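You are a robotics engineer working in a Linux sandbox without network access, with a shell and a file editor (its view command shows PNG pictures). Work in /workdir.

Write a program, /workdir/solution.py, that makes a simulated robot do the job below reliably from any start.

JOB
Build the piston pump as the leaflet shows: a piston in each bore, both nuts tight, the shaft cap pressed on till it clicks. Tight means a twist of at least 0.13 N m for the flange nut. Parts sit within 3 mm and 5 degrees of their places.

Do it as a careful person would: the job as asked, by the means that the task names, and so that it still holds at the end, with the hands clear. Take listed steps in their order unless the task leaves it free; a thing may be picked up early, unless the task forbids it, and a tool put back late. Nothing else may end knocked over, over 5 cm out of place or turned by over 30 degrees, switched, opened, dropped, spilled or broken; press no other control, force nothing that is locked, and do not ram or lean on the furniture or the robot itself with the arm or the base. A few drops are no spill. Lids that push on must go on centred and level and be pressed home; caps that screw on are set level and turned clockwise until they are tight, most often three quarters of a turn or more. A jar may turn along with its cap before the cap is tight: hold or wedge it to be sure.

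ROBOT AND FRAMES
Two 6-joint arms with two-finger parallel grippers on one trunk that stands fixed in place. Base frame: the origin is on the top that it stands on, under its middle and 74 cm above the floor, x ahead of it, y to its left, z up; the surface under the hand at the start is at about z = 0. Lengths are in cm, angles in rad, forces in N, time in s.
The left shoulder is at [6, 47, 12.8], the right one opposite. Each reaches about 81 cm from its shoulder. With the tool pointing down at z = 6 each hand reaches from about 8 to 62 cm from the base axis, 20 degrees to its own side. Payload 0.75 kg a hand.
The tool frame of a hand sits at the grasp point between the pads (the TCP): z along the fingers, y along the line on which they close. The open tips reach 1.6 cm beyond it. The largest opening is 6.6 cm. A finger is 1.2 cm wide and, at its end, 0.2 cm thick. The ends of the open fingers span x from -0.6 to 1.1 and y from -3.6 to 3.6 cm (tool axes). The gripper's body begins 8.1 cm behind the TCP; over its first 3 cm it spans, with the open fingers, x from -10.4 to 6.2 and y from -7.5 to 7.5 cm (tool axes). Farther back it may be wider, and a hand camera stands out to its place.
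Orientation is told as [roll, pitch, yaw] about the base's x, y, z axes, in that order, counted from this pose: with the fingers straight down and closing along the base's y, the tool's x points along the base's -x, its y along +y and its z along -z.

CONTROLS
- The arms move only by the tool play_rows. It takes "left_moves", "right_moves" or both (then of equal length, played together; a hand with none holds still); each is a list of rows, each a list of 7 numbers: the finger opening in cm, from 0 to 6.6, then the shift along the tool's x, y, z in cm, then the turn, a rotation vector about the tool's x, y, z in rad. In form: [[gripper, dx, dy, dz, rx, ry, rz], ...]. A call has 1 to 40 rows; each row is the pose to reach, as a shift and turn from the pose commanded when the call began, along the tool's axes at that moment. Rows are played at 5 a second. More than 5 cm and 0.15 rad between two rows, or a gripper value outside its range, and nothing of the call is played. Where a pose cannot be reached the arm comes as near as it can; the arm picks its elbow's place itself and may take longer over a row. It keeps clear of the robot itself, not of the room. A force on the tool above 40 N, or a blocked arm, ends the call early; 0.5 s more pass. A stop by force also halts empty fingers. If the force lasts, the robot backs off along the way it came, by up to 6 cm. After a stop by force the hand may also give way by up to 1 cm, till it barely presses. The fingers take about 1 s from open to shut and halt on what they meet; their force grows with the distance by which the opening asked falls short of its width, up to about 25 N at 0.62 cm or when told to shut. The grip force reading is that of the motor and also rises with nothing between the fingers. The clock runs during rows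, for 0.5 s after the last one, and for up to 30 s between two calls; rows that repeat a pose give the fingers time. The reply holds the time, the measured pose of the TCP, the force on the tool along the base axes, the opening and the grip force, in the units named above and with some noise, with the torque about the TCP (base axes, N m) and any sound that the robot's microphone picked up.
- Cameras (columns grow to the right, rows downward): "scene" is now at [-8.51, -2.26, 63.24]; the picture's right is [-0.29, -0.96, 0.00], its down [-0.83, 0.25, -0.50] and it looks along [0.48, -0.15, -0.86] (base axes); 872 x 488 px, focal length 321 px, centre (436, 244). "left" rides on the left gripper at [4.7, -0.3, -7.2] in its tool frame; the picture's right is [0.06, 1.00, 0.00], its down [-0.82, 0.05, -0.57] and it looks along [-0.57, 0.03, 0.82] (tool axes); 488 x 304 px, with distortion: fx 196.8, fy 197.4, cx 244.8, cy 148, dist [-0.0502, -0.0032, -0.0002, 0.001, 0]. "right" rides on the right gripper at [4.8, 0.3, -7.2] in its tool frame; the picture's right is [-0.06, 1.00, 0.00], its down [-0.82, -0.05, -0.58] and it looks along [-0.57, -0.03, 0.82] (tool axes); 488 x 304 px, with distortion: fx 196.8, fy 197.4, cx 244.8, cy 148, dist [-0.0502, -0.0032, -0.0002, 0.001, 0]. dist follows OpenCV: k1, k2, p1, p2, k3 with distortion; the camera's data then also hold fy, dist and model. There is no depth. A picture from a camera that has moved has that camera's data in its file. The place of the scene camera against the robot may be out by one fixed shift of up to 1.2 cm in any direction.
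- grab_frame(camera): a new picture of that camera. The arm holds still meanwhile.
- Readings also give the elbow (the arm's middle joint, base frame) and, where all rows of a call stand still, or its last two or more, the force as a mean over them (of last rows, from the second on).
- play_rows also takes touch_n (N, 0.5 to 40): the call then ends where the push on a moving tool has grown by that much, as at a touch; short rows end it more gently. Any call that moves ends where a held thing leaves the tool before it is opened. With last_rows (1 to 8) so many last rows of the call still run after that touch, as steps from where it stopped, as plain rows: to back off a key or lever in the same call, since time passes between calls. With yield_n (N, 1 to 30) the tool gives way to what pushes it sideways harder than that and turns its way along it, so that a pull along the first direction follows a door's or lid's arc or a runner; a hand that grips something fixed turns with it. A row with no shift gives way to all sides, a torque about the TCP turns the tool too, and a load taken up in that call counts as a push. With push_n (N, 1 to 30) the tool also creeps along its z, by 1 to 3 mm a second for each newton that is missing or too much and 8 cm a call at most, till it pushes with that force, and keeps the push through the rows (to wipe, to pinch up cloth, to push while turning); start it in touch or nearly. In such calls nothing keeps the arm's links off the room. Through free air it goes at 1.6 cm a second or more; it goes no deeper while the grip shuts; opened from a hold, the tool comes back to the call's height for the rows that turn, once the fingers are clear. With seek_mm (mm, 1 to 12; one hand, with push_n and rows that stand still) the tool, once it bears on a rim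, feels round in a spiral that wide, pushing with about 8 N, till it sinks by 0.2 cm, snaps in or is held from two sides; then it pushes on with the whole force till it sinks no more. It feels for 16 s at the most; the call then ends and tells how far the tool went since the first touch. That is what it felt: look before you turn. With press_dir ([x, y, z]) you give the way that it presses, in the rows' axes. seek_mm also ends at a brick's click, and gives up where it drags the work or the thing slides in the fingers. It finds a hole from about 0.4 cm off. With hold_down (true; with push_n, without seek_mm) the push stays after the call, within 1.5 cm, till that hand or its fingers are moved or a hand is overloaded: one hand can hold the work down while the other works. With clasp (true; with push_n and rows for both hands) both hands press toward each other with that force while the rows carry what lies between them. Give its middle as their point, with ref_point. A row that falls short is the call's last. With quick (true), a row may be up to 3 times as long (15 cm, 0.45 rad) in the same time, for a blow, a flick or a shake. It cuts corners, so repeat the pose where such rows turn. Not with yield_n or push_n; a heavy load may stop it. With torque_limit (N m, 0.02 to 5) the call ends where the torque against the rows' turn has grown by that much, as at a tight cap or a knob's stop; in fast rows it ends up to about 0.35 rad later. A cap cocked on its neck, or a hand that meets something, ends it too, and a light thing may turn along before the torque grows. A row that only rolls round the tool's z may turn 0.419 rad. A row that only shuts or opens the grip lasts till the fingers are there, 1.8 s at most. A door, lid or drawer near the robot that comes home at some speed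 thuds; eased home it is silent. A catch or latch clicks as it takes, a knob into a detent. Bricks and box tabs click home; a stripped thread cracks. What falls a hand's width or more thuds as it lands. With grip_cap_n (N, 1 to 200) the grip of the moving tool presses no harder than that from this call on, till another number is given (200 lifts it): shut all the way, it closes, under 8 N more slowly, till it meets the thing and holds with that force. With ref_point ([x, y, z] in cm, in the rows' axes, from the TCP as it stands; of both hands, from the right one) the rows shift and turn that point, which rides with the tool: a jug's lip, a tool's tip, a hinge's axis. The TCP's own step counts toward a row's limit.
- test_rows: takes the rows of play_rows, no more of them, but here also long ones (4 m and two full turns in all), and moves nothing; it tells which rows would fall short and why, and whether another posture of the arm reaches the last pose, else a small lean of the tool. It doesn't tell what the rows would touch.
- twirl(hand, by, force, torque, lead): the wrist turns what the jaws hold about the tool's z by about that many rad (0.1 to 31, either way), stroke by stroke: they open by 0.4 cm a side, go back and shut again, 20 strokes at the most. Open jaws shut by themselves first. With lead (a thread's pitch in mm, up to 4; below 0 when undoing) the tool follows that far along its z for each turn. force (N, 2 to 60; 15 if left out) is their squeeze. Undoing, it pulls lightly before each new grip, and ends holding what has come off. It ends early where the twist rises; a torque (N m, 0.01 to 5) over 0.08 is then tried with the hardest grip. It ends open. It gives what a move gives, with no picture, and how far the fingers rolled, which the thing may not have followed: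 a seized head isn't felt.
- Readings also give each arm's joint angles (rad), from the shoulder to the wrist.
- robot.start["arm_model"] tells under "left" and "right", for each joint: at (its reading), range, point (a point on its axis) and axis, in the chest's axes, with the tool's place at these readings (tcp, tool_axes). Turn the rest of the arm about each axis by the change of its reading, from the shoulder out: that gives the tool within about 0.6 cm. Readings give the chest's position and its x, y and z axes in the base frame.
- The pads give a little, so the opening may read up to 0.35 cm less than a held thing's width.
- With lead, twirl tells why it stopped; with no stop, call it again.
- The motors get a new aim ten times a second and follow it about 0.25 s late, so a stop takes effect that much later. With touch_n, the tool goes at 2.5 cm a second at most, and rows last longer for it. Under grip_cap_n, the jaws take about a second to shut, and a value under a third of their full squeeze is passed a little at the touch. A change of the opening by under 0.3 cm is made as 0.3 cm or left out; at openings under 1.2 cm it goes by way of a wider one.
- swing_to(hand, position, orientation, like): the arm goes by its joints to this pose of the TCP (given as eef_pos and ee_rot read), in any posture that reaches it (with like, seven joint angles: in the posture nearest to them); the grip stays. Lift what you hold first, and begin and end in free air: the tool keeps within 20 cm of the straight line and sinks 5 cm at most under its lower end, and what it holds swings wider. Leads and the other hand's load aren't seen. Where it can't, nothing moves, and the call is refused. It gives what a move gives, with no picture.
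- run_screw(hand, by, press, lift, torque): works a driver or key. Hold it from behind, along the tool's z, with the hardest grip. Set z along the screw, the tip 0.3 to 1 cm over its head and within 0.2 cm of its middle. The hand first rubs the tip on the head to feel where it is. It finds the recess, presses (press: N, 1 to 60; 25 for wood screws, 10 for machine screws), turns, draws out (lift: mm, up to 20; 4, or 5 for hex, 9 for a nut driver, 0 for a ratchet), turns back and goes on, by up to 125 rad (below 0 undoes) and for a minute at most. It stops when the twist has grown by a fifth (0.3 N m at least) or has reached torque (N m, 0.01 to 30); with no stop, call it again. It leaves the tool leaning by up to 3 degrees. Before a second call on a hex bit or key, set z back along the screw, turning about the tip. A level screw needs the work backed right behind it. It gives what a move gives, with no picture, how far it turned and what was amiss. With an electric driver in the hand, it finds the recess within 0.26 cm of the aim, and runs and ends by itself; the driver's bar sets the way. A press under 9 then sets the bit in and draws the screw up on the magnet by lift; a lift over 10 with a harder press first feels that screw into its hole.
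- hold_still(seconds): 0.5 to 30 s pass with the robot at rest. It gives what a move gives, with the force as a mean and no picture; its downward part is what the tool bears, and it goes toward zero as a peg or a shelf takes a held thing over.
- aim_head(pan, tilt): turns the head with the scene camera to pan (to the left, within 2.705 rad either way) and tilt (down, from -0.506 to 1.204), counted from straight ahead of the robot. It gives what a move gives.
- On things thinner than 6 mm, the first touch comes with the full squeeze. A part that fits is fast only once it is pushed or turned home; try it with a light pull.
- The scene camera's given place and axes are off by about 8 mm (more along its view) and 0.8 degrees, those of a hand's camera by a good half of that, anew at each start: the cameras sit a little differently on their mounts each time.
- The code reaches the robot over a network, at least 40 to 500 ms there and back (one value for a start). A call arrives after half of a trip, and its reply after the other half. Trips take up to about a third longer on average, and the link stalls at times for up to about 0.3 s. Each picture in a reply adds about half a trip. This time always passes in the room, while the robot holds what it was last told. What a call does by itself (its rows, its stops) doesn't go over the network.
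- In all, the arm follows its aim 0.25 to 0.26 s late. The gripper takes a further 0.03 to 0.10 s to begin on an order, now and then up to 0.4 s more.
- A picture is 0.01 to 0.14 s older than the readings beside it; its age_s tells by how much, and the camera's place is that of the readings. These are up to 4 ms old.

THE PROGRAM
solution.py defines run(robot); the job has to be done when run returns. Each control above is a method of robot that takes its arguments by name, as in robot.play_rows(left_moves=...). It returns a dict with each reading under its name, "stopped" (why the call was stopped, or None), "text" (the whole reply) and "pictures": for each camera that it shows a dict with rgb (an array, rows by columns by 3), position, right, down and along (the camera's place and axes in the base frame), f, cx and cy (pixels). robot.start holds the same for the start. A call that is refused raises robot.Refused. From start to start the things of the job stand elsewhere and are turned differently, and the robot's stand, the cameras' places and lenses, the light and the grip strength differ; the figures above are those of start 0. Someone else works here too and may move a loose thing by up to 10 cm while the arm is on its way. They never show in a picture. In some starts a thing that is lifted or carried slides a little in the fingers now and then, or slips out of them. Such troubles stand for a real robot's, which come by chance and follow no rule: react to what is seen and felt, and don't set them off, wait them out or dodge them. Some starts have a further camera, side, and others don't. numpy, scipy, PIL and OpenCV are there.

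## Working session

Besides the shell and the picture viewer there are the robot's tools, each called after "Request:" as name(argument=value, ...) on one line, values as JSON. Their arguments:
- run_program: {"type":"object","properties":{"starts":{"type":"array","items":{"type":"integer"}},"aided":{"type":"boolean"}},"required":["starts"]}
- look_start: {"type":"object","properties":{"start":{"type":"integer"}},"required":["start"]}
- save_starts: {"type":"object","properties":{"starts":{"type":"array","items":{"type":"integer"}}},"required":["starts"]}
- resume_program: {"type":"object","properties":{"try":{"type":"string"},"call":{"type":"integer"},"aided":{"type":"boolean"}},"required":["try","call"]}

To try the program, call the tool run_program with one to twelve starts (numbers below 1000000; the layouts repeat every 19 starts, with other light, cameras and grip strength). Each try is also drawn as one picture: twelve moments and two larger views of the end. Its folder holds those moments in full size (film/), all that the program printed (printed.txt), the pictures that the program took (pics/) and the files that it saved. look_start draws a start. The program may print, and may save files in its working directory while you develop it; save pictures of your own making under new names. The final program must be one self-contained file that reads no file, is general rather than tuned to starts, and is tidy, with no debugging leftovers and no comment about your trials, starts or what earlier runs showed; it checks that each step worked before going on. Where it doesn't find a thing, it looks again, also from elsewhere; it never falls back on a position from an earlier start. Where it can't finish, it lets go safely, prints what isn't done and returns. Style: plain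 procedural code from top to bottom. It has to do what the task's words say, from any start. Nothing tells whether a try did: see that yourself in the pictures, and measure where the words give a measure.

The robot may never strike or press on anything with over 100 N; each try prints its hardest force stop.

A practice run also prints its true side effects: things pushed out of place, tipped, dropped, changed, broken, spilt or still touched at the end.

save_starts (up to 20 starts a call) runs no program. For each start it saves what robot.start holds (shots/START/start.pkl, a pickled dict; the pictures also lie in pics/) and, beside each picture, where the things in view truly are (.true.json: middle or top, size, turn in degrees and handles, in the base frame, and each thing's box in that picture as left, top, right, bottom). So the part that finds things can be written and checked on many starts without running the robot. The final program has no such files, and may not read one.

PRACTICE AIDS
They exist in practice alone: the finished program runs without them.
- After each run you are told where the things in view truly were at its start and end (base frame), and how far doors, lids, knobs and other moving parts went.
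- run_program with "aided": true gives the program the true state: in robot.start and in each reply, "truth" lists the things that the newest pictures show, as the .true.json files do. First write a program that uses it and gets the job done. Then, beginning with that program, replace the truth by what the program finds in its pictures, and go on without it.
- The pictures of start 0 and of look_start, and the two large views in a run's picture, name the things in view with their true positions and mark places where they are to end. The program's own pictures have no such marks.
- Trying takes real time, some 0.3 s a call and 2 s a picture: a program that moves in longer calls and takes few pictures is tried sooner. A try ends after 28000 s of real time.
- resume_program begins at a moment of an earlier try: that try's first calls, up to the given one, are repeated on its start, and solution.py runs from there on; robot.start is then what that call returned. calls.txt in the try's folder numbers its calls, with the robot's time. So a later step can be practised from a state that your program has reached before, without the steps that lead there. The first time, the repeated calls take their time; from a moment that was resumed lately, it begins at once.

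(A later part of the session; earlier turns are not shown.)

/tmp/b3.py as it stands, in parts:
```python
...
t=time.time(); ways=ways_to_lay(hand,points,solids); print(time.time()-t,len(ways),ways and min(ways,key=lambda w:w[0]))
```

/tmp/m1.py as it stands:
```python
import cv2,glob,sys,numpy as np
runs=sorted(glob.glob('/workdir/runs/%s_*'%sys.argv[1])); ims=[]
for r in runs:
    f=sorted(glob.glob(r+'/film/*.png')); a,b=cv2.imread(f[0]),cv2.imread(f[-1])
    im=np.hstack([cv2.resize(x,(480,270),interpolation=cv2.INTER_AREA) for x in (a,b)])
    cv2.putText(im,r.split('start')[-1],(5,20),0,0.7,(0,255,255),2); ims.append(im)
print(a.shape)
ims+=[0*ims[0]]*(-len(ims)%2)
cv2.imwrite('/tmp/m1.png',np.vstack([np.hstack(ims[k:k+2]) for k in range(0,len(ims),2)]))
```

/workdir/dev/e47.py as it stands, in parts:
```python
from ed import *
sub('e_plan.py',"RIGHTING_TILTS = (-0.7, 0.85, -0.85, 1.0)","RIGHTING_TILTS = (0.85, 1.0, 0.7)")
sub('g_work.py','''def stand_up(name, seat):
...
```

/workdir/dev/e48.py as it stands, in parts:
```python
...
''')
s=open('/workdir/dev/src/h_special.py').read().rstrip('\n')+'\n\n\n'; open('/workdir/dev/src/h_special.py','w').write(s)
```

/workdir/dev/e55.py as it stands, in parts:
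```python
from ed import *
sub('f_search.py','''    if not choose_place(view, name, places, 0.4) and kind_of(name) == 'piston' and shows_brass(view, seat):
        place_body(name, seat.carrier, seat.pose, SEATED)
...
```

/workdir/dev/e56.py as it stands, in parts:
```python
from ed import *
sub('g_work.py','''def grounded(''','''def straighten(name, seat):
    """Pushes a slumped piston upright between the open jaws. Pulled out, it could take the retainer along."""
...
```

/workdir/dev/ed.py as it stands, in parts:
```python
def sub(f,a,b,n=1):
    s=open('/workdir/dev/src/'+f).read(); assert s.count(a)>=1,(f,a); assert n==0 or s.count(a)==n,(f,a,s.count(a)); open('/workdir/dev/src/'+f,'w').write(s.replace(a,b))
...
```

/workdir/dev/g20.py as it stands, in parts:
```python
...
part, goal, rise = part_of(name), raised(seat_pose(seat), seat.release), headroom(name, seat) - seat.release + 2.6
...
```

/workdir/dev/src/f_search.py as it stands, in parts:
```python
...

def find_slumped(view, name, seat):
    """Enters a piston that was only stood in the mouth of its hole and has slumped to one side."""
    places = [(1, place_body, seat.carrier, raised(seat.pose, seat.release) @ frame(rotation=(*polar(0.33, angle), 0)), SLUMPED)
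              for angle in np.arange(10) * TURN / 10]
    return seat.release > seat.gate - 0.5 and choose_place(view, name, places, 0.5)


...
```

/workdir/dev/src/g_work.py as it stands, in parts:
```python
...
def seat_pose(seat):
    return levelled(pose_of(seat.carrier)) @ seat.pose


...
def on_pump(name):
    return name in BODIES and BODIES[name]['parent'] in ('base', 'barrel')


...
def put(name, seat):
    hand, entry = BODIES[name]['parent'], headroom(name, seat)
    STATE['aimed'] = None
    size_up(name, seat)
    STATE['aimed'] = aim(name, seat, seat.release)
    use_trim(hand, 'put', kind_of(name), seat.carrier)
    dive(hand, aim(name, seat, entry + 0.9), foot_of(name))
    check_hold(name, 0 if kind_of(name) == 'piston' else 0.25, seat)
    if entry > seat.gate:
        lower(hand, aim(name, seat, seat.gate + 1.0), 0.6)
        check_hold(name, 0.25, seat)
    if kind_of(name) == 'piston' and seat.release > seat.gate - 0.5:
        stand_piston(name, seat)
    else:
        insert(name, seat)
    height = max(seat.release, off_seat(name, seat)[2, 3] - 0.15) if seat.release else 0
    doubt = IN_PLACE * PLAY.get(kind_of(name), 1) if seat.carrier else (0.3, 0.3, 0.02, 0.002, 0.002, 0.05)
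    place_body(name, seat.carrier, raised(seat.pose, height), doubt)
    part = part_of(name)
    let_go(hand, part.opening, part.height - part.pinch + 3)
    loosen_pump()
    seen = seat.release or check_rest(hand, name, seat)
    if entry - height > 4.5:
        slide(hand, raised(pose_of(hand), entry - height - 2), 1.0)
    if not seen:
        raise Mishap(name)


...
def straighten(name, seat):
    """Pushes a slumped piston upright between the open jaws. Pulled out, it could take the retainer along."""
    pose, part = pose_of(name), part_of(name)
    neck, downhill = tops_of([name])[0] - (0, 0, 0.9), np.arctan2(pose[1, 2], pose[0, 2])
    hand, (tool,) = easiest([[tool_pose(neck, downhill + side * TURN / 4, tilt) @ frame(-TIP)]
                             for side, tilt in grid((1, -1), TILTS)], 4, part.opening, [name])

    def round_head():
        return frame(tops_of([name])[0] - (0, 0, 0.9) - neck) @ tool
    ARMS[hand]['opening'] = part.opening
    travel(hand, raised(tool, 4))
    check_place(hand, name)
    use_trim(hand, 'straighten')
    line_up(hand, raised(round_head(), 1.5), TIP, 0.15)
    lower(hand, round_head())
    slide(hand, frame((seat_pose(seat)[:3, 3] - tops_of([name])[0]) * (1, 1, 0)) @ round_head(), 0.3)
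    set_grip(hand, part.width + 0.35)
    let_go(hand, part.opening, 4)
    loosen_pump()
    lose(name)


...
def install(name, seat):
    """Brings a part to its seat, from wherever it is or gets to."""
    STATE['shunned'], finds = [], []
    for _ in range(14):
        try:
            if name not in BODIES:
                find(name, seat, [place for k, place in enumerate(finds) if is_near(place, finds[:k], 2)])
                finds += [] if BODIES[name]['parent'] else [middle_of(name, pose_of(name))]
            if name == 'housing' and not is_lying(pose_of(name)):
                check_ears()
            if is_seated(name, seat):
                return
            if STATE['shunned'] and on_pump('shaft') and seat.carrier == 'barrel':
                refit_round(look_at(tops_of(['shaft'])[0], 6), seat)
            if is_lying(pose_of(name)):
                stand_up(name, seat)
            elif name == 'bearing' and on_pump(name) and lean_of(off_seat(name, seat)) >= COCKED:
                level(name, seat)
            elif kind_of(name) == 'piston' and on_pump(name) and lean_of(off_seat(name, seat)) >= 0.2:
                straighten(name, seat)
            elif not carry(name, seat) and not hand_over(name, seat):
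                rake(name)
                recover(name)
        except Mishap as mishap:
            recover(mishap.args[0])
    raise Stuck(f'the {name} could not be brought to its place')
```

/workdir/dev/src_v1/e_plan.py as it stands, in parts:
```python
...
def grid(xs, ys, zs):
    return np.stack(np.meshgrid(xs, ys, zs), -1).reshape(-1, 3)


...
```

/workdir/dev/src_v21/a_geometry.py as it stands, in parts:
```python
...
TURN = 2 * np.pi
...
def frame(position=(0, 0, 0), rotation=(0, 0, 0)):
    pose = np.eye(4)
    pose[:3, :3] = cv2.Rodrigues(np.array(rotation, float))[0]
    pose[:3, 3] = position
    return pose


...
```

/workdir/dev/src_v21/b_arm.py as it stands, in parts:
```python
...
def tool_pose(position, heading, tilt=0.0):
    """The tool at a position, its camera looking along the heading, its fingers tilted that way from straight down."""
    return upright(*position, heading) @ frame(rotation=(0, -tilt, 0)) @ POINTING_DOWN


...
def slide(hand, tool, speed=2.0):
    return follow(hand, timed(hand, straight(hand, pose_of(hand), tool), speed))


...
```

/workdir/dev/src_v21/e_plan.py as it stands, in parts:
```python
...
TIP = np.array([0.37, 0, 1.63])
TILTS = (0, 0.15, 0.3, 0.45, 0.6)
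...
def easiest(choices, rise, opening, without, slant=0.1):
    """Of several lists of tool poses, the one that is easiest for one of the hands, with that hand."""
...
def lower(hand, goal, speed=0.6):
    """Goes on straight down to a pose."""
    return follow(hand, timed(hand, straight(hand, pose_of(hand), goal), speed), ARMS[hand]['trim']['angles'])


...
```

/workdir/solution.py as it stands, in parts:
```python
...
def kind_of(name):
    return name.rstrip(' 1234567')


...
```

```bash
cd /workdir; cp dev/final_v21.py solution.py; grep -v "fit piston\|fit ev\|fit base\|fit barrel" runs/099_start280/trace.txt | cut -c1-150 | head -120
```

```text
!! DESYNC left [ 1.15 -0.79  0.28  0.01  0.82 -0.02]
!! DESYNC right [ 1.08  0.7  -0.35 -0.01 -0.36 -1.43]
STEP 4 piston in bore 1
PRESS ['piston 1', 'piston 4']
  travel 172 right [28.53 -4.01 19.53] miss [ 0.15 -0.04 -0.07] t 292.4
  look 173 right
    fit LOSE piston 1
    fit retainer     0.73/0.90 [ 0.09 -0.11  0.07  0.01 -0.    0.03]
  onseat piston 1 True [-0.15  0.2   3.78  0.2  -0.34 -0.03]
    fit LOSE piston 4
    fit retainer     0.77/0.89 [-0.   -0.    0.02 -0.   -0.   -0.  ]
  onseat piston 4 True [0.02 0.09 3.59 0.01 0.02 0.03]
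  pressed inf
!! FAIL piston in bore 1 TypeError("grid() missing 1 required positional argument: 'zs'") [('fit_pistons', 2262), ('press_in', 2244), ('install', 2178
== checkpoint fail call 173 t 292.4 cpu 2
!! EXC piston in bore 1 TypeError("grid() missing 1 required positional argument: 'zs'") [('steps', 2458), ('fit_pistons', 2262), ('press_in', 2244), 
== checkpoint end call 173 t 292.4 cpu 2
```

```bash
cd /workdir/dev; cat > e57.py <<'EOF'
from ed import *
sub('g_work.py','''    hand, (tool,) = easiest([[tool_pose(neck, downhill + side * TURN / 4, tilt) @ frame(-TIP)]
                             for side, tilt in grid((1, -1), TILTS)], 4, part.opening, [name])''','''    hand, (tool,) = easiest([[tool_pose(neck, downhill + side * turn, tilt) @ frame(-TIP)]
                             for side, turn, tilt in grid((1, -1), (1.45, 1.57, 1.7), TILTS)], 4, part.opening, [name])''')
sub('g_work.py','''    slide(hand, frame((seat_pose(seat)''','''    lower(hand, frame((seat_pose(seat)''')
sub('e_plan.py','"""Goes on straight down to a pose."""','"""Goes on from a dive, straight to a pose."""')
EOF
PYTHONPATH=. python3 e57.py; python3 und.py; ./mk.sh p26.py
```

```text
unused ['run', 'fit_pistons']
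long []
```

Request:
resume_program(try="095_start280", call=170)

```text
start 280: the program ran to its end; ended at 339 s after 27 calls; force stops 0; side effects: none; picture: runs/100_start280/film.png
truly, at the start (base frame, cm): valve plate middle [39.0, 23.7, 2.7], turned -66.0 degrees; cylinder barrel middle [21.6, -19.7, 2.5], turned -105.0 degrees; guide collar middle [19.9, -35.0, 1.9], turned -56.0 degrees; retainer plate middle [42.4, 16.0, 2.6], turned -66.0 degrees; piston middle [14.4, 24.0, 3.6], turned -123.0 degrees; piston middle [12.2, 20.7, 3.6], turned -123.0 degrees; piston middle [10.0, 17.3, 3.6], turned -123.0 degrees; piston middle [7.8, 14.0, 3.6], turned -123.0 degrees; piston middle [16.6, 20.2, 3.6], turned -123.0 degrees; piston middle [14.4, 16.8, 3.6], turned -123.0 degrees; piston middle [12.3, 13.5, 3.6], turned -123.0 degrees; drive shaft middle [26.1, -44.1, 6.6], turned -56.0 degrees; thrust plate middle [45.9, 8.2, 2.7], turned -66.0 degrees; shaft bearing middle [22.8, -39.6, 1.8], turned -56.0 degrees; pump housing middle [37.4, -26.1, 4.9], turned -81.0 degrees; flange nut middle [16.0, -37.6, 1.9], turned -56.0 degrees
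truly, at the end (base frame, cm): valve plate middle [28.5, -5.0, 4.3], turned -90.0 degrees; cylinder barrel middle [28.5, -5.0, 7.1], turned -88.0 degrees; guide collar middle [28.6, -5.0, 9.3], turned -28.0 degrees; retainer plate middle [28.6, -5.0, 9.8], turned -89.0 degrees; piston middle [29.4, -3.1, 8.1], turned -97.0 degrees; piston middle [12.2, 20.7, 3.6], turned -123.0 degrees; piston middle [10.0, 17.3, 3.6], turned -123.0 degrees; piston middle [26.9, -6.3, 8.1], turned -104.0 degrees; piston middle [16.6, 20.2, 3.6], turned -123.0 degrees; piston middle [14.4, 16.8, 3.6], turned -123.0 degrees; piston middle [12.3, 13.5, 3.6], turned -123.0 degrees; drive shaft middle [26.1, -44.1, 6.6], turned -56.0 degrees; thrust plate middle [45.9, 8.2, 2.7], turned -66.0 degrees; shaft bearing middle [22.8, -39.6, 1.8], turned -56.0 degrees; pump housing middle [37.4, -26.1, 4.9], turned -81.0 degrees; flange nut middle [15.9, -37.6, 1.9], turned -56.0 degrees
0 DESYNC left [ 1.15 -0.79  0.28  0.01  0.82 -0.02]
0 DESYNC right [ 1.08  0.7  -0.35 -0.01 -0.36 -1.43]
183 FOUND piston 1 barrel [30.13 -2.41  9.57  0.07 -0.05  1.15]
197 END OK
```

```bash
cd /workdir; cp dev/final_v21.py solution.py; grep -v "fit piston\|fit ev\|fit base\|fit barrel" runs/100_start280/trace.txt | cut -c1-150 | head -120
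```

```text
!! DESYNC left [ 1.15 -0.79  0.28  0.01  0.82 -0.02]
!! DESYNC right [ 1.08  0.7  -0.35 -0.01 -0.36 -1.43]
STEP 4 piston in bore 1
PRESS ['piston 1', 'piston 4']
  travel 172 right [28.53 -4.01 19.53] miss [ 0.04 -0.02 -0.09] t 292.4
  look 173 right
    fit LOSE piston 1
    fit retainer     0.73/0.90 [ 0.11 -0.1   0.07  0.01 -0.    0.03]
  onseat piston 1 True [ 0.13 -0.01  3.81  0.14 -0.41 -0.  ]
    fit LOSE piston 4
    fit retainer     0.76/0.87 [-0.   -0.    0.01  0.   -0.    0.  ]
  onseat piston 4 True [ 0.    0.08  3.58 -0.    0.01 -0.33]
  pressed inf
  travel 174 right [30.41 -4.34 18.53] miss [-0.37 -0.13 -0.14] t 300.3
  look 175 right
    fit right fingers 0.93/1.00 [-0.  0. -0.  0. -0.  0.]
    dive 176 [ 0.7 -0.7  2.3] rot [-2.  2.  3.] n 1 trim [ 1. -1.  9.  1. -5. -2.]
    lower 177 [30.29 -4.25 14.43] lag [ 0.1  1.6 -0.7] [0.5, -0.3, 1.8]
    lower 178 [30.37 -2.61 14.44] lag [-1.8  0.3 -0.6] [-3.6, -8.5, -2.6]
  grip 179 1.73 -> width 1.76 force 0.4
  grip 180 3.0 -> width 2.96 force 0.2
    slide 181 [30.35 -2.55 18.33]
    fit LOSE piston 1
  LOOK AT [30.11 -2.49 10.43] 8.3 0
  travel 182 right [28.68 -5.13 18.73] miss [ 0.11 -0.11  0.04] t 314.2
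  look 183 right
    fit retainer     0.78/0.87 [ 0.01 -0.01  0.04 -0.   -0.    0.01]
  onseat piston 1 True [ 0.08  0.03  3.83  0.03 -0.07 -0.01]
!! FOUND piston 1 barrel [30.13 -2.41  9.57  0.07 -0.05  1.15]
PRESS ['piston 1', 'piston 4']
  travel 184 right [28.62 -4.   19.38] miss [ 0.14  0.14 -0.11] t 318.9
  look 185 right
    fit LOSE piston 1
    fit retainer     0.75/0.90 [ 0.    0.01  0.01 -0.    0.   -0.  ]
  onseat piston 1 True [ 0.03  0.02  3.8   0.01 -0.07 -0.1 ]
    fit LOSE piston 4
    fit retainer     0.72/0.92 [ 0. -0.  0. -0.  0. -0.]
  onseat piston 4 True [ 0.03 -0.03  3.91  0.01  0.   -0.29]
    dive 186 [0.5 0.3 2.5] rot [-7.  4. -2.] n 1 trim [-0.  5.  1.  0.  2.  2.]
  look 187 right
    fit retainer     0.81/0.82 [ 0.01  0.    0.02 -0.   -0.   -0.  ]
    dive 188 [ 0.  -0.5  0.3] rot [2. 2. 2.] n 2 trim [-1.  4.  2.  1.  1.  1.]
    lower 189 [28.57 -3.74 16.08] lag [0.9 1.2 2.7] [2.2, 2.8, 6.4]
    lower 190 [28.75 -3.89 15.53] lag [ 1.1 -0.4  4.1] [1.2, 2.8, 8.0]
    lower 191 [28.71 -3.84 14.92] lag [ 1.7 -0.5  5. ] [2.7, 3.0, 10.9]
    lower 192 [28.49 -3.88 14.02] lag [0.8 0.9 3.3] [3.3, 4.2, 10.7]
    lower 193 [28.56 -3.91 13.47] lag [0.5 0.9 6.2] [0.7, 2.0, 9.2]
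    lower 194 [28.55 -3.89 13.24] lag [ 0.4  1.4 10.8] [-2.6, 0.7, 19.6]
    lower 195 [28.51 -3.98 12.17] lag [-0.9  1.8  5.9] [-3.9, -1.9, 9.8]
  pushed 195 left 0.01 [-1.4  0.7  0.1]
    slide 196 [28.4  -3.98 19.11]
  look 197 right
    fit LOSE piston 1
    fit retainer     0.72/0.89 [-0.1   0.06  0.01 -0.   -0.   -0.04]
  onseat piston 1 True [-0.05 -0.   -0.02  0.01 -0.01  0.  ]
    fit LOSE piston 4
    fit retainer     0.78/0.88 [-0.  0.  0.  0. -0. -0.]
  onseat piston 4 True [ 0.    0.01 -0.02  0.01 -0.   -0.  ]
  pressed 0.0075528080385822705
== checkpoint s4 call 197 t 338.3 cpu 5
!! END OK
== checkpoint end call 197 t 338.3 cpu 5
```

```bash
cd /workdir/dev; cat > e58.py <<'EOF'
from ed import *
sub('f_search.py','''def find_slumped(view, name, seat):
    """Enters a piston that was only stood in the mouth of its hole and has slumped to one side."""''','''def is_only_stood(name, seat):
    """Whether this is a piston that is let go in the mouth of its hole."""
    return kind_of(name) == 'piston' and seat.release > seat.gate - 0.5


def find_slumped(view, name, seat):
    """Enters a piston that has slumped to one side in the mouth of its hole."""''')
sub('f_search.py','''    return seat.release > seat.gate - 0.5 and choose_place''','''    return is_only_stood(name, seat) and choose_place''')
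sub('g_work.py','''    if kind_of(name) == 'piston' and seat.release > seat.gate - 0.5:
''','''    if is_only_stood(name, seat):
''')
sub('g_work.py','''            elif kind_of(name) == 'piston' and on_pump(name) and lean_of''','''            elif is_only_stood(name, seat) and on_pump(name) and lean_of''')
EOF
PYTHONPATH=. python3 e58.py; python3 und.py; python3 - <<'EOF'
import re
for f in ('src/h_special.py','src/i_main.py','src/g_work.py','src/f_search.py'):
    s=open(f).read(); print(f,repr(s[:12]),repr(s[-12:]))
EOF
cp -r src src_v22; cat src/*.py | python3 -c "import sys,re; sys.stdout.write(re.sub(r'\n{4,}','\n\n\n',sys.stdin.read()))" > final_v22.py; cp final_v22.py ../solution.py; python3 -m py_compile ../solution.py; diff final_v21.py final_v22.py
```

```text
unused ['fit_pistons', 'run']
long []
src/h_special.py '# ----------' "t tight')\n\n\n"
src/i_main.py '\n\n# --------' "rouble!r}')\n"
src/g_work.py '# ----------' "s place')\n\n\n"
src/f_search.py '# ----------' 'ind(name)\n\n\n'
819a820
> SLUMPED = (0.1, 0.1, 0.2, 0.08, 0.08, 0.01)
1313c1314
<     """Goes on straight down to a pose."""
---
>     """Goes on from a dive, straight to a pose."""
1608a1610,1621
> def is_only_stood(name, seat):
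>     """Whether this is a piston that is let go in the mouth of its hole."""
>     return kind_of(name) == 'piston' and seat.release > seat.gate - 0.5
> 
> 
> def find_slumped(view, name, seat):
>     """Enters a piston that has slumped to one side in the mouth of its hole."""
>     places = [(1, place_body, seat.carrier, raised(seat.pose, seat.release) @ frame(rotation=(*polar(0.33, angle), 0)), SLUMPED)
>               for angle in np.arange(10) * TURN / 10]
>     return is_only_stood(name, seat) and choose_place(view, name, places, 0.5)
> 
> 
1621,1622c1634,1636
<     if not choose_place(view, name, places, 0.4) and kind_of(name) == 'piston' and shows_brass(view, seat):
<         place_body(name, seat.carrier, seat.pose, SEATED)
---
>     if not choose_place(view, name, places, 0.4) and kind_of(name) == 'piston':
>         if (home or not find_slumped(view, name, seat)) and shows_brass(view, seat):
>             place_body(name, seat.carrier, seat.pose, SEATED)
1936c1950
<     if kind_of(name) == 'piston' and seat.release > seat.gate - 0.5:
---
>     if is_only_stood(name, seat):
2051a2066,2087
> def straighten(name, seat):
>     """Pushes a slumped piston upright between the open jaws. Pulled out, it could take the retainer along."""
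>     pose, part = pose_of(name), part_of(name)
>     neck, downhill = tops_of([name])[0] - (0, 0, 0.9), np.arctan2(pose[1, 2], pose[0, 2])
>     hand, (tool,) = easiest([[tool_pose(neck, downhill + side * turn, tilt) @ frame(-TIP)]
>                              for side, turn, tilt in grid((1, -1), (1.45, 1.57, 1.7), TILTS)], 4, part.opening, [name])
> 
>     def round_head():
>         return frame(tops_of([name])[0] - (0, 0, 0.9) - neck) @ tool
>     ARMS[hand]['opening'] = part.opening
>     travel(hand, raised(tool, 4))
>     check_place(hand, name)
>     use_trim(hand, 'straighten')
>     line_up(hand, raised(round_head(), 1.5), TIP, 0.15)
>     lower(hand, round_head())
>     lower(hand, frame((seat_pose(seat)[:3, 3] - tops_of([name])[0]) * (1, 1, 0)) @ round_head(), 0.3)
>     set_grip(hand, part.width + 0.35)
>     let_go(hand, part.opening, 4)
>     loosen_pump()
>     lose(name)
> 
> 
2145a2182,2183
>             elif is_only_stood(name, seat) and on_pump(name) and lean_of(off_seat(name, seat)) >= 0.2:
>                 straighten(name, seat)
2324,2325d2361
< 
< 
```

Request:
run_program(starts=[283,284,285,286,287,288,289,290,291,292,293,294])

```text
start 283: the program ran to its end; ended at 1428 s after 860 calls; force stops 0; side effects: none; picture: runs/101_start283/film.png
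truly, at the start (base frame, cm): valve plate middle [44.0, 23.7, 2.7], turned -95.0 degrees; cylinder barrel middle [25.3, -22.6, 2.5], turned -67.0 degrees; guide collar middle [13.7, -19.4, 1.9], turned -98.0 degrees; retainer plate middle [43.3, 15.2, 2.6], turned -95.0 degrees; piston middle [12.7, 21.7, 3.6], turned -88.0 degrees; piston middle [12.8, 17.7, 3.6], turned -88.0 degrees; piston middle [13.0, 13.7, 3.6], turned -88.0 degrees; piston middle [13.1, 9.7, 3.6], turned -88.0 degrees; piston middle [16.8, 19.9, 3.6], turned -88.0 degrees; piston middle [16.9, 15.9, 3.6], turned -88.0 degrees; piston middle [17.0, 11.9, 3.6], turned -88.0 degrees; drive shaft middle [12.2, -30.3, 6.6], turned -98.0 degrees; thrust plate middle [42.6, 6.8, 2.7], turned -95.0 degrees; shaft bearing middle [12.7, -24.9, 1.8], turned -98.0 degrees; pump housing middle [46.7, -25.0, 4.9], turned -97.0 degrees; flange nut middle [8.9, -18.8, 1.9], turned -98.0 degrees
truly, at the end (base frame, cm): drive shaft middle [28.5, -5.0, 11.0], turned -108.0 degrees; pump housing middle [28.5, -5.0, 8.9], turned -89.0 degrees; flange nut middle [28.5, -11.8, 5.9], turned -129.0 degrees; flange nut middle [28.5, 1.8, 5.9], turned -174.0 degrees; shaft cap middle [28.5, -5.0, 15.8], turned -118.0 degrees
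The nut stops at 0.32 N m, with a peak of 0.37.
The nut stops at 0.32 N m, with a peak of 0.34.
The cap has to be found again.
The pump is built.

start 284: the program ran to its end; ended at 1679 s after 1024 calls; force stops 1, the hardest at 44 N; side effects: none; picture: runs/101_start284/film.png
truly, at the start (base frame, cm): valve plate middle [33.3, -33.5, 2.7], turned 117.0 degrees; cylinder barrel middle [27.8, 13.4, 2.5], turned 133.0 degrees; retainer plate middle [29.4, -26.0, 2.6], turned 117.0 degrees; piston middle [45.5, -4.9, 3.6], turned 154.0 degrees; piston middle [41.9, -3.1, 3.6], turned 154.0 degrees; piston middle [38.3, -1.4, 3.6], turned 154.0 degrees; piston middle [34.7, 0.4, 3.6], turned 154.0 degrees; piston middle [41.9, -7.6, 3.6], turned 154.0 degrees; piston middle [38.4, -5.9, 3.6], turned 154.0 degrees; piston middle [34.8, -4.1, 3.6], turned 154.0 degrees; thrust plate middle [25.4, -18.4, 2.7], turned 117.0 degrees; shaft bearing middle [7.9, 25.5, 1.8], turned 112.0 degrees; pump housing middle [-8.0, 14.6, 4.9], turned 165.0 degrees; piston holder middle [39.2, -4.1, 1.5], turned 154.0 degrees; plate holder middle [29.4, -26.0, 1.4], turned 117.0 degrees; shaft holder middle [9.7, 26.2, 2.0], turned 112.0 degrees
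truly, at the end (base frame, cm): drive shaft middle [18.8, -2.5, 11.0], turned 98.0 degrees; pump housing middle [18.8, -2.4, 8.9], turned 135.0 degrees; flange nut middle [13.9, 2.3, 5.9], turned 155.0 degrees; flange nut middle [23.5, -7.3, 5.9], turned 50.0 degrees; shaft cap middle [18.8, -2.5, 15.8], turned 91.0 degrees; plate holder middle [29.3, -26.0, 1.4], turned 118.0 degrees
The nut stops at 0.33 N m, with a peak of 0.38.
The nut 2 has to be found again.
The nut stops at 0.30 N m, with a peak of 0.32.
The pump is built.

start 285: the program ran to its end; ended at 1544 s after 908 calls; force stops 0; side effects: none; picture: runs/101_start285/film.png
truly, at the start (base frame, cm): valve plate middle [43.1, 32.2, 2.7], turned -99.0 degrees; cylinder barrel middle [9.4, -13.6, 2.5], turned -91.0 degrees; guide collar middle [19.4, -20.8, 1.9], turned -91.0 degrees; retainer plate middle [41.8, 23.8, 2.6], turned -99.0 degrees; drive shaft middle [19.2, -31.8, 6.6], turned -91.0 degrees; thrust plate middle [40.5, 15.4, 2.7], turned -99.0 degrees; shaft bearing middle [19.1, -26.3, 1.8], turned -91.0 degrees; pump housing middle [31.3, -31.8, 4.9], turned -99.0 degrees; flange nut middle [14.6, -20.7, 1.9], turned -91.0 degrees; flange nut middle [14.5, -25.7, 1.9], turned -91.0 degrees; shaft cap middle [14.2, -30.6, 2.2], turned -91.0 degrees; shaft holder middle [17.1, -26.2, 2.0], turned -91.0 degrees; plate holder middle [41.8, 23.8, 1.4], turned -99.0 degrees
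truly, at the end (base frame, cm): valve plate middle [23.5, 0.0, 4.3], turned -90.0 degrees; cylinder barrel middle [23.5, 0.0, 7.1], turned -90.0 degrees; guide collar middle [23.5, 0.0, 9.3], turned -81.0 degrees; retainer plate middle [23.5, 0.1, 9.8], turned -142.0 degrees; drive shaft middle [23.5, 0.0, 11.0], turned -72.0 degrees; thrust plate middle [23.5, 0.0, 10.7], turned -98.0 degrees; shaft bearing middle [23.5, 0.0, 11.6], turned -79.0 degrees; pump housing middle [23.5, 0.0, 8.9], turned -90.0 degrees; flange nut middle [23.5, -6.8, 5.9], turned -85.0 degrees; flange nut middle [23.5, 6.8, 5.9], turned -88.0 degrees; shaft cap middle [23.5, 0.0, 15.8], turned -94.0 degrees; shaft holder middle [17.1, -26.2, 2.0], turned -92.0 degrees; plate holder middle [41.7, 23.9, 1.4], turned -98.0 degrees
The nut stops at 0.32 N m, with a peak of 0.35.
The nut stops at 0.31 N m, with a peak of 0.35.
The nut 2 has to be found again.
The nut stops at 0.29 N m, with a peak of 0.32.
The pump is built.

start 286: the program ran to its end; ended at 1409 s after 908 calls; force stops 0; side effects: none; picture: runs/101_start286/film.png
truly, at the start (base frame, cm): valve plate middle [44.5, 35.6, 2.7], turned -88.0 degrees; cylinder barrel middle [15.8, -10.8, 2.5], turned -86.0 degrees; guide collar middle [26.6, -25.2, 1.9], turned -125.0 degrees; retainer plate middle [44.8, 27.1, 2.6], turned -88.0 degrees; piston middle [7.7, 27.0, 3.6], turned -78.0 degrees; piston middle [8.5, 23.1, 3.6], turned -78.0 degrees; piston middle [9.3, 19.2, 3.6], turned -78.0 degrees; piston middle [10.2, 15.3, 3.6], turned -78.0 degrees; piston middle [12.0, 25.9, 3.6], turned -78.0 degrees; piston middle [12.8, 22.0, 3.6], turned -78.0 degrees; piston middle [13.7, 18.1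, 3.6], turned -78.0 degrees; drive shaft middle [20.3, -34.3, 6.6], turned -125.0 degrees; thrust plate middle [45.1, 18.6, 2.7], turned -88.0 degrees; shaft bearing middle [23.3, -29.6, 1.8], turned -125.0 degrees; pump housing middle [46.8, -22.3, 4.9], turned -81.0 degrees; flange nut middle [22.6, -22.5, 1.9], turned -125.0 degrees
truly, at the end (base frame, cm): valve plate middle [28.5, 5.0, 4.3], turned -90.0 degrees; cylinder barrel middle [28.5, 5.0, 7.1], turned -90.0 degrees; guide collar middle [28.5, 5.0, 9.3], turned -107.0 degrees; retainer plate middle [28.5, 5.0, 9.8], turned -143.0 degrees; piston middle [30.6, 5.4, 8.1], turned -49.0 degrees; piston middle [29.5, 6.9, 8.1], turned -48.0 degrees; piston middle [27.6, 6.9, 8.1], turned -58.0 degrees; piston middle [26.5, 5.5, 8.1], turned -65.0 degrees; piston middle [26.9, 3.7, 8.1], turned -73.0 degrees; piston middle [28.5, 2.9, 8.1], turned -74.0 degrees; drive shaft middle [28.5, 5.0, 11.0], turned -97.0 degrees; thrust plate middle [28.6, 5.0, 10.7], turned -104.0 degrees; shaft bearing middle [28.6, 5.0, 11.6], turned -109.0 degrees; pump housing middle [28.5, 5.0, 8.9], turned -90.0 degrees; flange nut middle [28.5, -1.8, 5.9], turned -132.0 degrees; flange nut middle [28.5, 11.8, 5.9], turned -97.0 degrees
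The nut stops at 0.36 N m, with a peak of 0.40.
The nut stops at 0.32 N m, with a peak of 0.36.
The pump is built.

start 287: the program ran to its end; ended at 1586 s after 868 calls; force stops 0; side effects: none; picture: runs/101_start287/film.png
truly, at the start (base frame, cm): valve plate middle [40.4, 26.6, 2.7], turned -100.0 degrees; cylinder barrel middle [13.5, -6.5, 2.5], turned -120.0 degrees; guide collar middle [19.6, -23.1, 1.9], turned -95.0 degrees; retainer plate middle [38.8, 18.2, 2.6], turned -100.0 degrees; piston middle [8.3, 28.7, 3.6], turned -60.0 degrees; piston middle [10.3, 25.3, 3.6], turned -60.0 degrees; piston middle [12.3, 21.8, 3.6], turned -60.0 degrees; piston middle [14.3, 18.4, 3.6], turned -60.0 degrees; piston middle [12.8, 29.0, 3.6], turned -60.0 degrees; piston middle [14.8, 25.6, 3.6], turned -60.0 degrees; piston middle [16.8, 22.1, 3.6], turned -60.0 degrees; drive shaft middle [18.5, -34.0, 6.6], turned -95.0 degrees; thrust plate middle [37.3, 9.9, 2.7], turned -100.0 degrees; shaft bearing middle [18.9, -28.5, 1.8], turned -95.0 degrees; pump housing middle [37.6, -24.1, 4.9], turned -86.0 degrees; flange nut middle [14.8, -22.6, 1.9], turned -95.0 degrees
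truly, at the end (base frame, cm): drive shaft middle [23.5, 0.0, 11.0], turned -74.0 degrees; pump housing middle [23.6, 0.1, 8.9], turned -90.0 degrees; flange nut middle [23.5, -6.8, 5.9], turned -68.0 degrees; flange nut middle [23.5, 6.8, 5.9], turned -87.0 degrees; shaft cap middle [23.5, 0.0, 15.8], turned -108.0 degrees; shaft holder middle [16.9, -28.4, 2.0], turned -96.0 degrees
The nut stops at 0.28 N m, with a peak of 0.32.
The nut stops at 0.32 N m, with a peak of 0.34.
The pump is built.

start 288: the program ran to its end; ended at 1462 s after 902 calls; force stops 0; side effects: none; picture: runs/101_start288/film.png
truly, at the start (base frame, cm): valve plate middle [41.5, 23.5, 2.7], turned -90.0 degrees; cylinder barrel middle [22.5, -19.0, 2.5], turned -109.0 degrees; guide collar middle [22.3, -32.8, 1.9], turned -62.0 degrees; retainer plate middle [41.6, 15.0, 2.6], turned -90.0 degrees; piston middle [15.8, 27.2, 3.6], turned -115.0 degrees; piston middle [14.2, 23.6, 3.6], turned -115.0 degrees; piston middle [12.5, 20.0, 3.6], turned -115.0 degrees; piston middle [10.8, 16.3, 3.6], turned -115.0 degrees; piston middle [18.6, 23.7, 3.6], turned -115.0 degrees; piston middle [17.0, 20.1, 3.6], turned -115.0 degrees; piston middle [15.3, 16.5, 3.6], turned -115.0 degrees; drive shaft middle [27.4, -42.5, 6.6], turned -62.0 degrees; thrust plate middle [41.6, 6.5, 2.7], turned -90.0 degrees; shaft bearing middle [24.7, -37.7, 1.8], turned -62.0 degrees; pump housing middle [41.8, -31.8, 4.9], turned -98.0 degrees; flange nut middle [18.1, -35.0, 1.9], turned -62.0 degrees
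truly, at the end (base frame, cm): cylinder barrel middle [28.5, -5.0, 7.1], turned -90.0 degrees; drive shaft middle [28.5, -5.0, 11.0], turned -4.0 degrees; pump housing middle [28.4, -5.0, 8.9], turned -90.0 degrees; flange nut middle [28.5, -11.8, 5.9], turned -22.0 degrees; flange nut middle [28.5, 1.8, 5.9], turned -54.0 degrees; shaft cap middle [28.5, -5.0, 15.8], turned -17.0 degrees; shaft holder middle [22.9, -38.7, 2.0], turned -63.0 degrees
The piston 5 has to be found again.
The bearing has slipped out.
The nut stops at 0.27 N m, with a peak of 0.29.
The nut stops at 0.40 N m, with a peak of 0.43.
The pump is built.

start 289: the program ran to its end; ended at 2060 s after 1134 calls; force stops 0; side effects: none; picture: runs/101_start289/film.png
truly, at the start (base frame, cm): valve plate middle [1.6, -30.3, 2.7], turned 77.0 degrees; cylinder barrel middle [33.0, 10.9, 2.5], turned 97.0 degrees; guide collar middle [20.2, 18.1, 1.9], turned 87.0 degrees; retainer plate middle [3.6, -22.0, 2.6], turned 77.0 degrees; piston middle [23.6, -33.5, 3.6], turned 100.0 degrees; piston middle [22.9, -29.6, 3.6], turned 100.0 degrees; piston middle [22.2, -25.7, 3.6], turned 100.0 degrees; piston middle [21.5, -21.7, 3.6], turned 100.0 degrees; piston middle [19.3, -32.3, 3.6], turned 100.0 degrees; piston middle [18.6, -28.3, 3.6], turned 100.0 degrees; piston middle [17.9, -24.4, 3.6], turned 100.0 degrees; drive shaft middle [20.7, 29.1, 6.6], turned 87.0 degrees; thrust plate middle [5.6, -13.8, 2.7], turned 77.0 degrees; shaft bearing middle [20.6, 23.6, 1.8], turned 87.0 degrees; pump housing middle [1.4, 25.9, 4.9], turned 104.0 degrees; flange nut middle [25.0, 17.9, 1.9], turned 87.0 degrees
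truly, at the end (base frame, cm): drive shaft middle [16.5, 0.0, 11.0], turned 39.0 degrees; pump housing middle [16.5, 0.0, 8.9], turned 89.0 degrees; flange nut middle [16.5, 6.8, 5.9], turned 60.0 degrees; flange nut middle [16.5, -6.8, 5.9], turned 8.0 degrees; shaft cap middle [16.5, 0.0, 15.8], turned 57.0 degrees; piston holder middle [20.6, -28.0, 1.5], turned 100.0 degrees; shaft holder middle [22.6, 23.6, 2.0], turned 87.0 degrees
The shaft has to be found again.
The shaft has to be found again.
The housing has to be found again.
The housing has slipped out.
The housing has to be found again.
The nut stops at 0.28 N m, with a peak of 0.32.
The nut stops at 0.33 N m, with a peak of 0.38.
The pump is built.

start 290: the program ran to its end; ended at 1543 s after 990 calls; force stops 1, the hardest at 44 N; side effects: none; picture: runs/101_start290/film.png
truly, at the start (base frame, cm): valve plate middle [42.3, 31.3, 2.7], turned -79.0 degrees; cylinder barrel middle [15.0, -2.3, 2.5], turned -94.0 degrees; guide collar middle [25.2, -16.8, 1.9], turned -129.0 degrees; retainer plate middle [43.8, 22.9, 2.6], turned -79.0 degrees; piston middle [9.1, 29.5, 3.6], turned -102.0 degrees; piston middle [8.2, 25.6, 3.6], turned -102.0 degrees; piston middle [7.3, 21.7, 3.6], turned -102.0 degrees; piston middle [6.5, 17.8, 3.6], turned -102.0 degrees; piston middle [12.5, 26.7, 3.6], turned -102.0 degrees; piston middle [11.7, 22.8, 3.6], turned -102.0 degrees; piston middle [10.8, 18.9, 3.6], turned -102.0 degrees; drive shaft middle [18.2, -25.4, 6.6], turned -129.0 degrees; thrust plate middle [45.4, 14.6, 2.7], turned -79.0 degrees; shaft bearing middle [21.5, -21.0, 1.8], turned -129.0 degrees; pump housing middle [44.4, -18.8, 4.9], turned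 -110.0 degrees; flange nut middle [21.4, -13.8, 1.9], turned -129.0 degrees
truly, at the end (base frame, cm): valve plate middle [28.5, 5.0, 4.3], turned -90.0 degrees; cylinder barrel middle [28.5, 5.0, 7.1], turned -90.0 degrees; guide collar middle [28.5, 5.0, 9.3], turned -126.0 degrees; retainer plate middle [28.5, 5.0, 9.8], turned -90.0 degrees; piston middle [30.6, 5.5, 8.1], turned -83.0 degrees; piston middle [29.4, 6.9, 8.1], turned -73.0 degrees; piston middle [27.6, 6.9, 8.1], turned -73.0 degrees; piston middle [26.5, 5.5, 8.1], turned -80.0 degrees; piston middle [28.5, 2.9, 8.1], turned -93.0 degrees; piston middle [30.2, 3.7, 8.1], turned -85.0 degrees; drive shaft middle [28.5, 5.0, 11.0], turned -125.0 degrees; thrust plate middle [28.5, 5.0, 10.7], turned -89.0 degrees; shaft bearing middle [28.5, 5.0, 11.6], turned -118.0 degrees; pump housing middle [28.6, 5.1, 8.9], turned -90.0 degrees; flange nut middle [28.5, -1.8, 5.9], turned -130.0 degrees; flange nut middle [28.5, 11.8, 5.9], turned -114.0 degrees
The housing has to be found again.
The nut stops at 0.30 N m, with a peak of 0.34.
The nut 2 has to be found again.
The nut stops at 0.19 N m, with a peak of 0.23.
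The nut stops at 0.33 N m, with a peak of 0.34.
The pump is built.

start 291: the program ran to its end; ended at 1842 s after 1103 calls; force stops 0; side effects: none; picture: runs/101_start291/film.png
truly, at the start (base frame, cm): valve plate middle [29.0, -44.7, 2.7], turned 96.0 degrees; cylinder barrel middle [61.4, 1.3, 2.5], turned 121.0 degrees; guide collar middle [64.0, 13.9, 1.9], turned 104.0 degrees; retainer plate middle [28.1, -36.2, 2.6], turned 96.0 degrees; piston middle [50.8, -43.9, 3.6], turned 57.0 degrees; piston middle [53.0, -40.6, 3.6], turned 57.0 degrees; piston middle [55.1, -37.2, 3.6], turned 57.0 degrees; piston middle [57.3, -33.8, 3.6], turned 57.0 degrees; piston middle [48.5, -40.1, 3.6], turned 57.0 degrees; piston middle [50.7, -36.7, 3.6], turned 57.0 degrees; piston middle [52.8, -33.4, 3.6], turned 57.0 degrees; drive shaft middle [61.4, 24.6, 6.6], turned 104.0 degrees; thrust plate middle [27.2, -27.8, 2.7], turned 96.0 degrees; shaft bearing middle [62.9, 19.3, 1.8], turned 104.0 degrees; pump housing middle [40.6, 12.7, 4.9], turned 72.0 degrees; flange nut middle [68.7, 15.1, 1.9], turned 104.0 degrees
truly, at the end (base frame, cm): drive shaft middle [46.5, -10.0, 11.0], turned 43.0 degrees; pump housing middle [46.5, -9.9, 8.9], turned 90.0 degrees; flange nut middle [46.5, -3.2, 5.9], turned -14.0 degrees; flange nut middle [46.5, -16.8, 5.9], turned 108.0 degrees; shaft cap middle [46.6, -9.9, 15.8], turned 22.0 degrees; plate holder middle [28.0, -36.2, 1.4], turned 96.0 degrees; piston holder middle [52.3, -37.8, 1.5], turned 57.0 degrees
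The nut stops at 0.27 N m, with a peak of 0.28.
The nut stops at 0.33 N m, with a peak of 0.36.
The pump is built.

start 292: the program ran to its end; ended at 1441 s after 866 calls; force stops 0; side effects: none; picture: runs/101_start292/film.png
truly, at the start (base frame, cm): valve plate middle [37.0, 20.9, 2.7], turned -61.0 degrees; cylinder barrel middle [25.8, -19.5, 2.5], turned -121.0 degrees; guide collar middle [15.0, -21.7, 1.9], turned -119.0 degrees; retainer plate middle [41.2, 13.5, 2.6], turned -61.0 degrees; piston middle [7.3, 24.3, 3.6], turned -91.0 degrees; piston middle [7.3, 20.3, 3.6], turned -91.0 degrees; piston middle [7.2, 16.3, 3.6], turned -91.0 degrees; piston middle [7.2, 12.3, 3.6], turned -91.0 degrees; piston middle [11.2, 14.2, 3.6], turned -91.0 degrees; drive shaft middle [9.7, -31.3, 6.6], turned -119.0 degrees; thrust plate middle [45.4, 6.1, 2.7], turned -61.0 degrees; shaft bearing middle [12.2, -26.4, 1.8], turned -119.0 degrees; pump housing middle [40.2, -23.3, 4.9], turned -84.0 degrees; flange nut middle [10.8, -19.4, 1.9], turned -119.0 degrees; flange nut middle [8.4, -23.8, 1.9], turned -119.0 degrees; shaft cap middle [5.8, -28.0, 2.2], turned -119.0 degrees
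truly, at the end (base frame, cm): valve plate middle [28.5, -5.0, 4.3], turned -90.0 degrees; cylinder barrel middle [28.5, -5.0, 7.1], turned -90.0 degrees; guide collar middle [28.5, -5.0, 9.3], turned -124.0 degrees; retainer plate middle [28.5, -4.9, 9.8], turned -90.0 degrees; drive shaft middle [28.5, -5.0, 11.0], turned -132.0 degrees; thrust plate middle [28.6, -5.0, 10.7], turned -107.0 degrees; shaft bearing middle [28.5, -4.9, 11.6], turned -131.0 degrees; pump housing middle [28.6, -5.0, 8.9], turned -90.0 degrees; flange nut middle [28.5, -11.8, 5.9], turned -129.0 degrees; flange nut middle [28.5, 1.8, 5.9], turned -98.0 degrees; shaft cap middle [28.5, -5.0, 15.8], turned -162.0 degrees
The nut stops at 0.30 N m, with a peak of 0.31.
The nut stops at 0.40 N m, with a peak of 0.42.
The pump is built.

start 293: the program ran to its end; ended at 1710 s after 955 calls; force stops 0; side effects: none; picture: runs/101_start293/film.png
truly, at the start (base frame, cm): valve plate middle [44.0, 32.8, 2.7], turned -96.0 degrees; cylinder barrel middle [18.5, -1.9, 2.5], turned -83.0 degrees; guide collar middle [16.6, -22.9, 1.9], turned -91.0 degrees; retainer plate middle [43.1, 24.4, 2.6], turned -96.0 degrees; piston middle [8.1, 31.5, 3.6], turned -90.0 degrees; piston middle [8.1, 27.5, 3.6], turned -90.0 degrees; piston middle [8.1, 23.5, 3.6], turned -90.0 degrees; piston middle [8.0, 19.5, 3.6], turned -90.0 degrees; piston middle [12.1, 29.5, 3.6], turned -90.0 degrees; piston middle [12.1, 25.5, 3.6], turned -90.0 degrees; piston middle [12.1, 21.5, 3.6], turned -90.0 degrees; drive shaft middle [16.4, -33.9, 6.6], turned -91.0 degrees; thrust plate middle [42.3, 15.9, 2.7], turned -96.0 degrees; shaft bearing middle [16.3, -28.4, 1.8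], turned -91.0 degrees; pump housing middle [45.5, -20.4, 4.9], turned -99.0 degrees; flange nut middle [11.8, -22.9, 1.9], turned -91.0 degrees
truly, at the end (base frame, cm): pump housing middle [28.5, 4.9, 8.9], turned -90.0 degrees; flange nut middle [28.5, -1.8, 5.9], turned -71.0 degrees; flange nut middle [28.5, 11.8, 5.9], turned -37.0 degrees; shaft cap middle [28.6, 5.0, 15.8], turned 30.0 degrees; plate holder middle [43.1, 24.4, 1.4], turned -95.0 degrees; shaft holder middle [14.3, -28.4, 2.0], turned -91.0 degrees
The barrel has slipped out.
The shaft rack has to be found again.
The bearing has to be found again.
The nut stops at 0.31 N m, with a peak of 0.33.
The nut stops at 0.35 N m, with a peak of 0.39.
The pump is built.

start 294: the program ran to its end; ended at 1346 s after 859 calls; force stops 0; side effects: none; picture: runs/101_start294/film.png
truly, at the start (base frame, cm): valve plate middle [44.4, 19.5, 2.7], turned -88.0 degrees; cylinder barrel middle [12.1, -10.7, 2.5], turned -94.0 degrees; guide collar middle [10.2, -21.4, 1.9], turned -57.0 degrees; retainer plate middle [44.7, 11.0, 2.6], turned -88.0 degrees; piston middle [19.8, 20.0, 3.6], turned -64.0 degrees; piston middle [21.6, 16.4, 3.6], turned -64.0 degrees; piston middle [23.3, 12.9, 3.6], turned -64.0 degrees; piston middle [25.1, 9.3, 3.6], turned -64.0 degrees; piston middle [24.3, 20.0, 3.6], turned -64.0 degrees; piston middle [26.0, 16.4, 3.6], turned -64.0 degrees; piston middle [27.8, 12.8, 3.6], turned -64.0 degrees; drive shaft middle [16.1, -30.7, 6.6], turned -57.0 degrees; thrust plate middle [45.0, 2.5, 2.7], turned -88.0 degrees; shaft bearing middle [13.0, -26.2, 1.8], turned -57.0 degrees; pump housing middle [47.0, -25.9, 4.9], turned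 -83.0 degrees; flange nut middle [6.1, -24.0, 1.9], turned -57.0 degrees
truly, at the end (base frame, cm): valve plate middle [28.5, -5.0, 4.3], turned -90.0 degrees; cylinder barrel middle [28.5, -5.0, 7.1], turned -91.0 degrees; guide collar middle [28.5, -5.0, 9.3], turned -74.0 degrees; retainer plate middle [28.5, -4.9, 9.8], turned -92.0 degrees; piston middle [30.6, -4.5, 8.1], turned -65.0 degrees; piston middle [29.5, -3.1, 8.1], turned -66.0 degrees; piston middle [27.7, -3.1, 8.1], turned -74.0 degrees; piston middle [26.5, -4.5, 8.1], turned -67.0 degrees; piston middle [26.9, -6.3, 8.1], turned -82.0 degrees; piston middle [28.5, -7.1, 8.1], turned -75.0 degrees; piston middle [30.2, -6.3, 8.1], turned -75.0 degrees; drive shaft middle [28.5, -5.0, 11.0], turned -59.0 degrees; thrust plate middle [28.5, -5.0, 10.7], turned -91.0 degrees; shaft bearing middle [28.6, -5.0, 11.6], turned -70.0 degrees; pump housing middle [28.6, -5.0, 8.9], turned -90.0 degrees; flange nut middle [28.5, -11.8, 5.9], turned -69.0 degrees
The nut stops at 0.30 N m, with a peak of 0.33.
The nut stops at 0.32 N m, with a peak of 0.35.
The pump is built.
```

```bash
cd /workdir; python3 /tmp/m1.py 101; sed -i 's/cs={6:.*/cs={6:[(46.5,-10)],18:[(18.7,-2.6)],0:[(23.5,0)],2:[(23.5,0)],4:[(16.5,0)]}.get(L,[(28.5,-5),(28.5,5)])/' /tmp/a2.py; python3 /tmp/a2.py 101
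cat > /tmp/a3.py <<'EOF'
import cv2,glob,numpy as np
ims=[]
for r in sorted(glob.glob('/workdir/runs/101_*')):
    fs=sorted(glob.glob(r+'/pics/*t.png'),key=lambda f:int(f.split('/')[-1].split('_')[0]))
    im=cv2.resize(cv2.imread(fs[-1]),(488,304)); cv2.putText(im,r[-3:],(5,20),0,0.7,(0,255,255),2); ims.append(im)
cv2.imwrite('/tmp/a3.png',np.vstack([np.hstack(ims[k:k+4]) for k in range(0,12,4)]))
EOF
python3 /tmp/a3.py; cmp solution.py runs/101_start294/solution.py && echo same; grep -n "open(\|pickle\|truth\|imwrite\|start [0-9]\|trial run\|TODO\|debug" solution.py; grep -n "print(" solution.py; sed -n 1,30p solution.py
```

```text
(400, 640, 3)
same
2129:    print(f'The {name}', 'has slipped out.' if has_let_slip(hand) else 'has to be found again.')
2279:            print(f'The nut stops at {np.mean(twists[-3:]):.2f} N m, with a peak of {max(twists[-3:]):.2f}.')
2409:        print('The pump is built.')
2411:        print(f'Stopped by {trouble!r}. Not done:', ', '.join(step[0] for step in STEPS[done:]))
2415:        print(f'The hands could not be cleared: {trouble!r}')
"""Assembles the piston pump with two arms and their hand cameras.

Every thing has an edge model. Fitting these models to the pictures feeds one Kalman filter, which holds the poses
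of the things together with the errors of the arms and cameras. Lengths are in cm, angles in rad.
"""
from collections import namedtuple

import cv2
import numpy as np
from scipy.spatial.transform import Rotation

HANDS = ('left', 'right')
ARMS = {}
BODIES = {}
STATE = {}
TURN = 2 * np.pi
inv = np.linalg.inv
norm = np.linalg.norm


class Mishap(Exception):
    """The part that it names is not where it should be, and has to be found again."""


class Stuck(Exception):
    """The job cannot go on."""


# ---------------------------------------------------------------- poses
```

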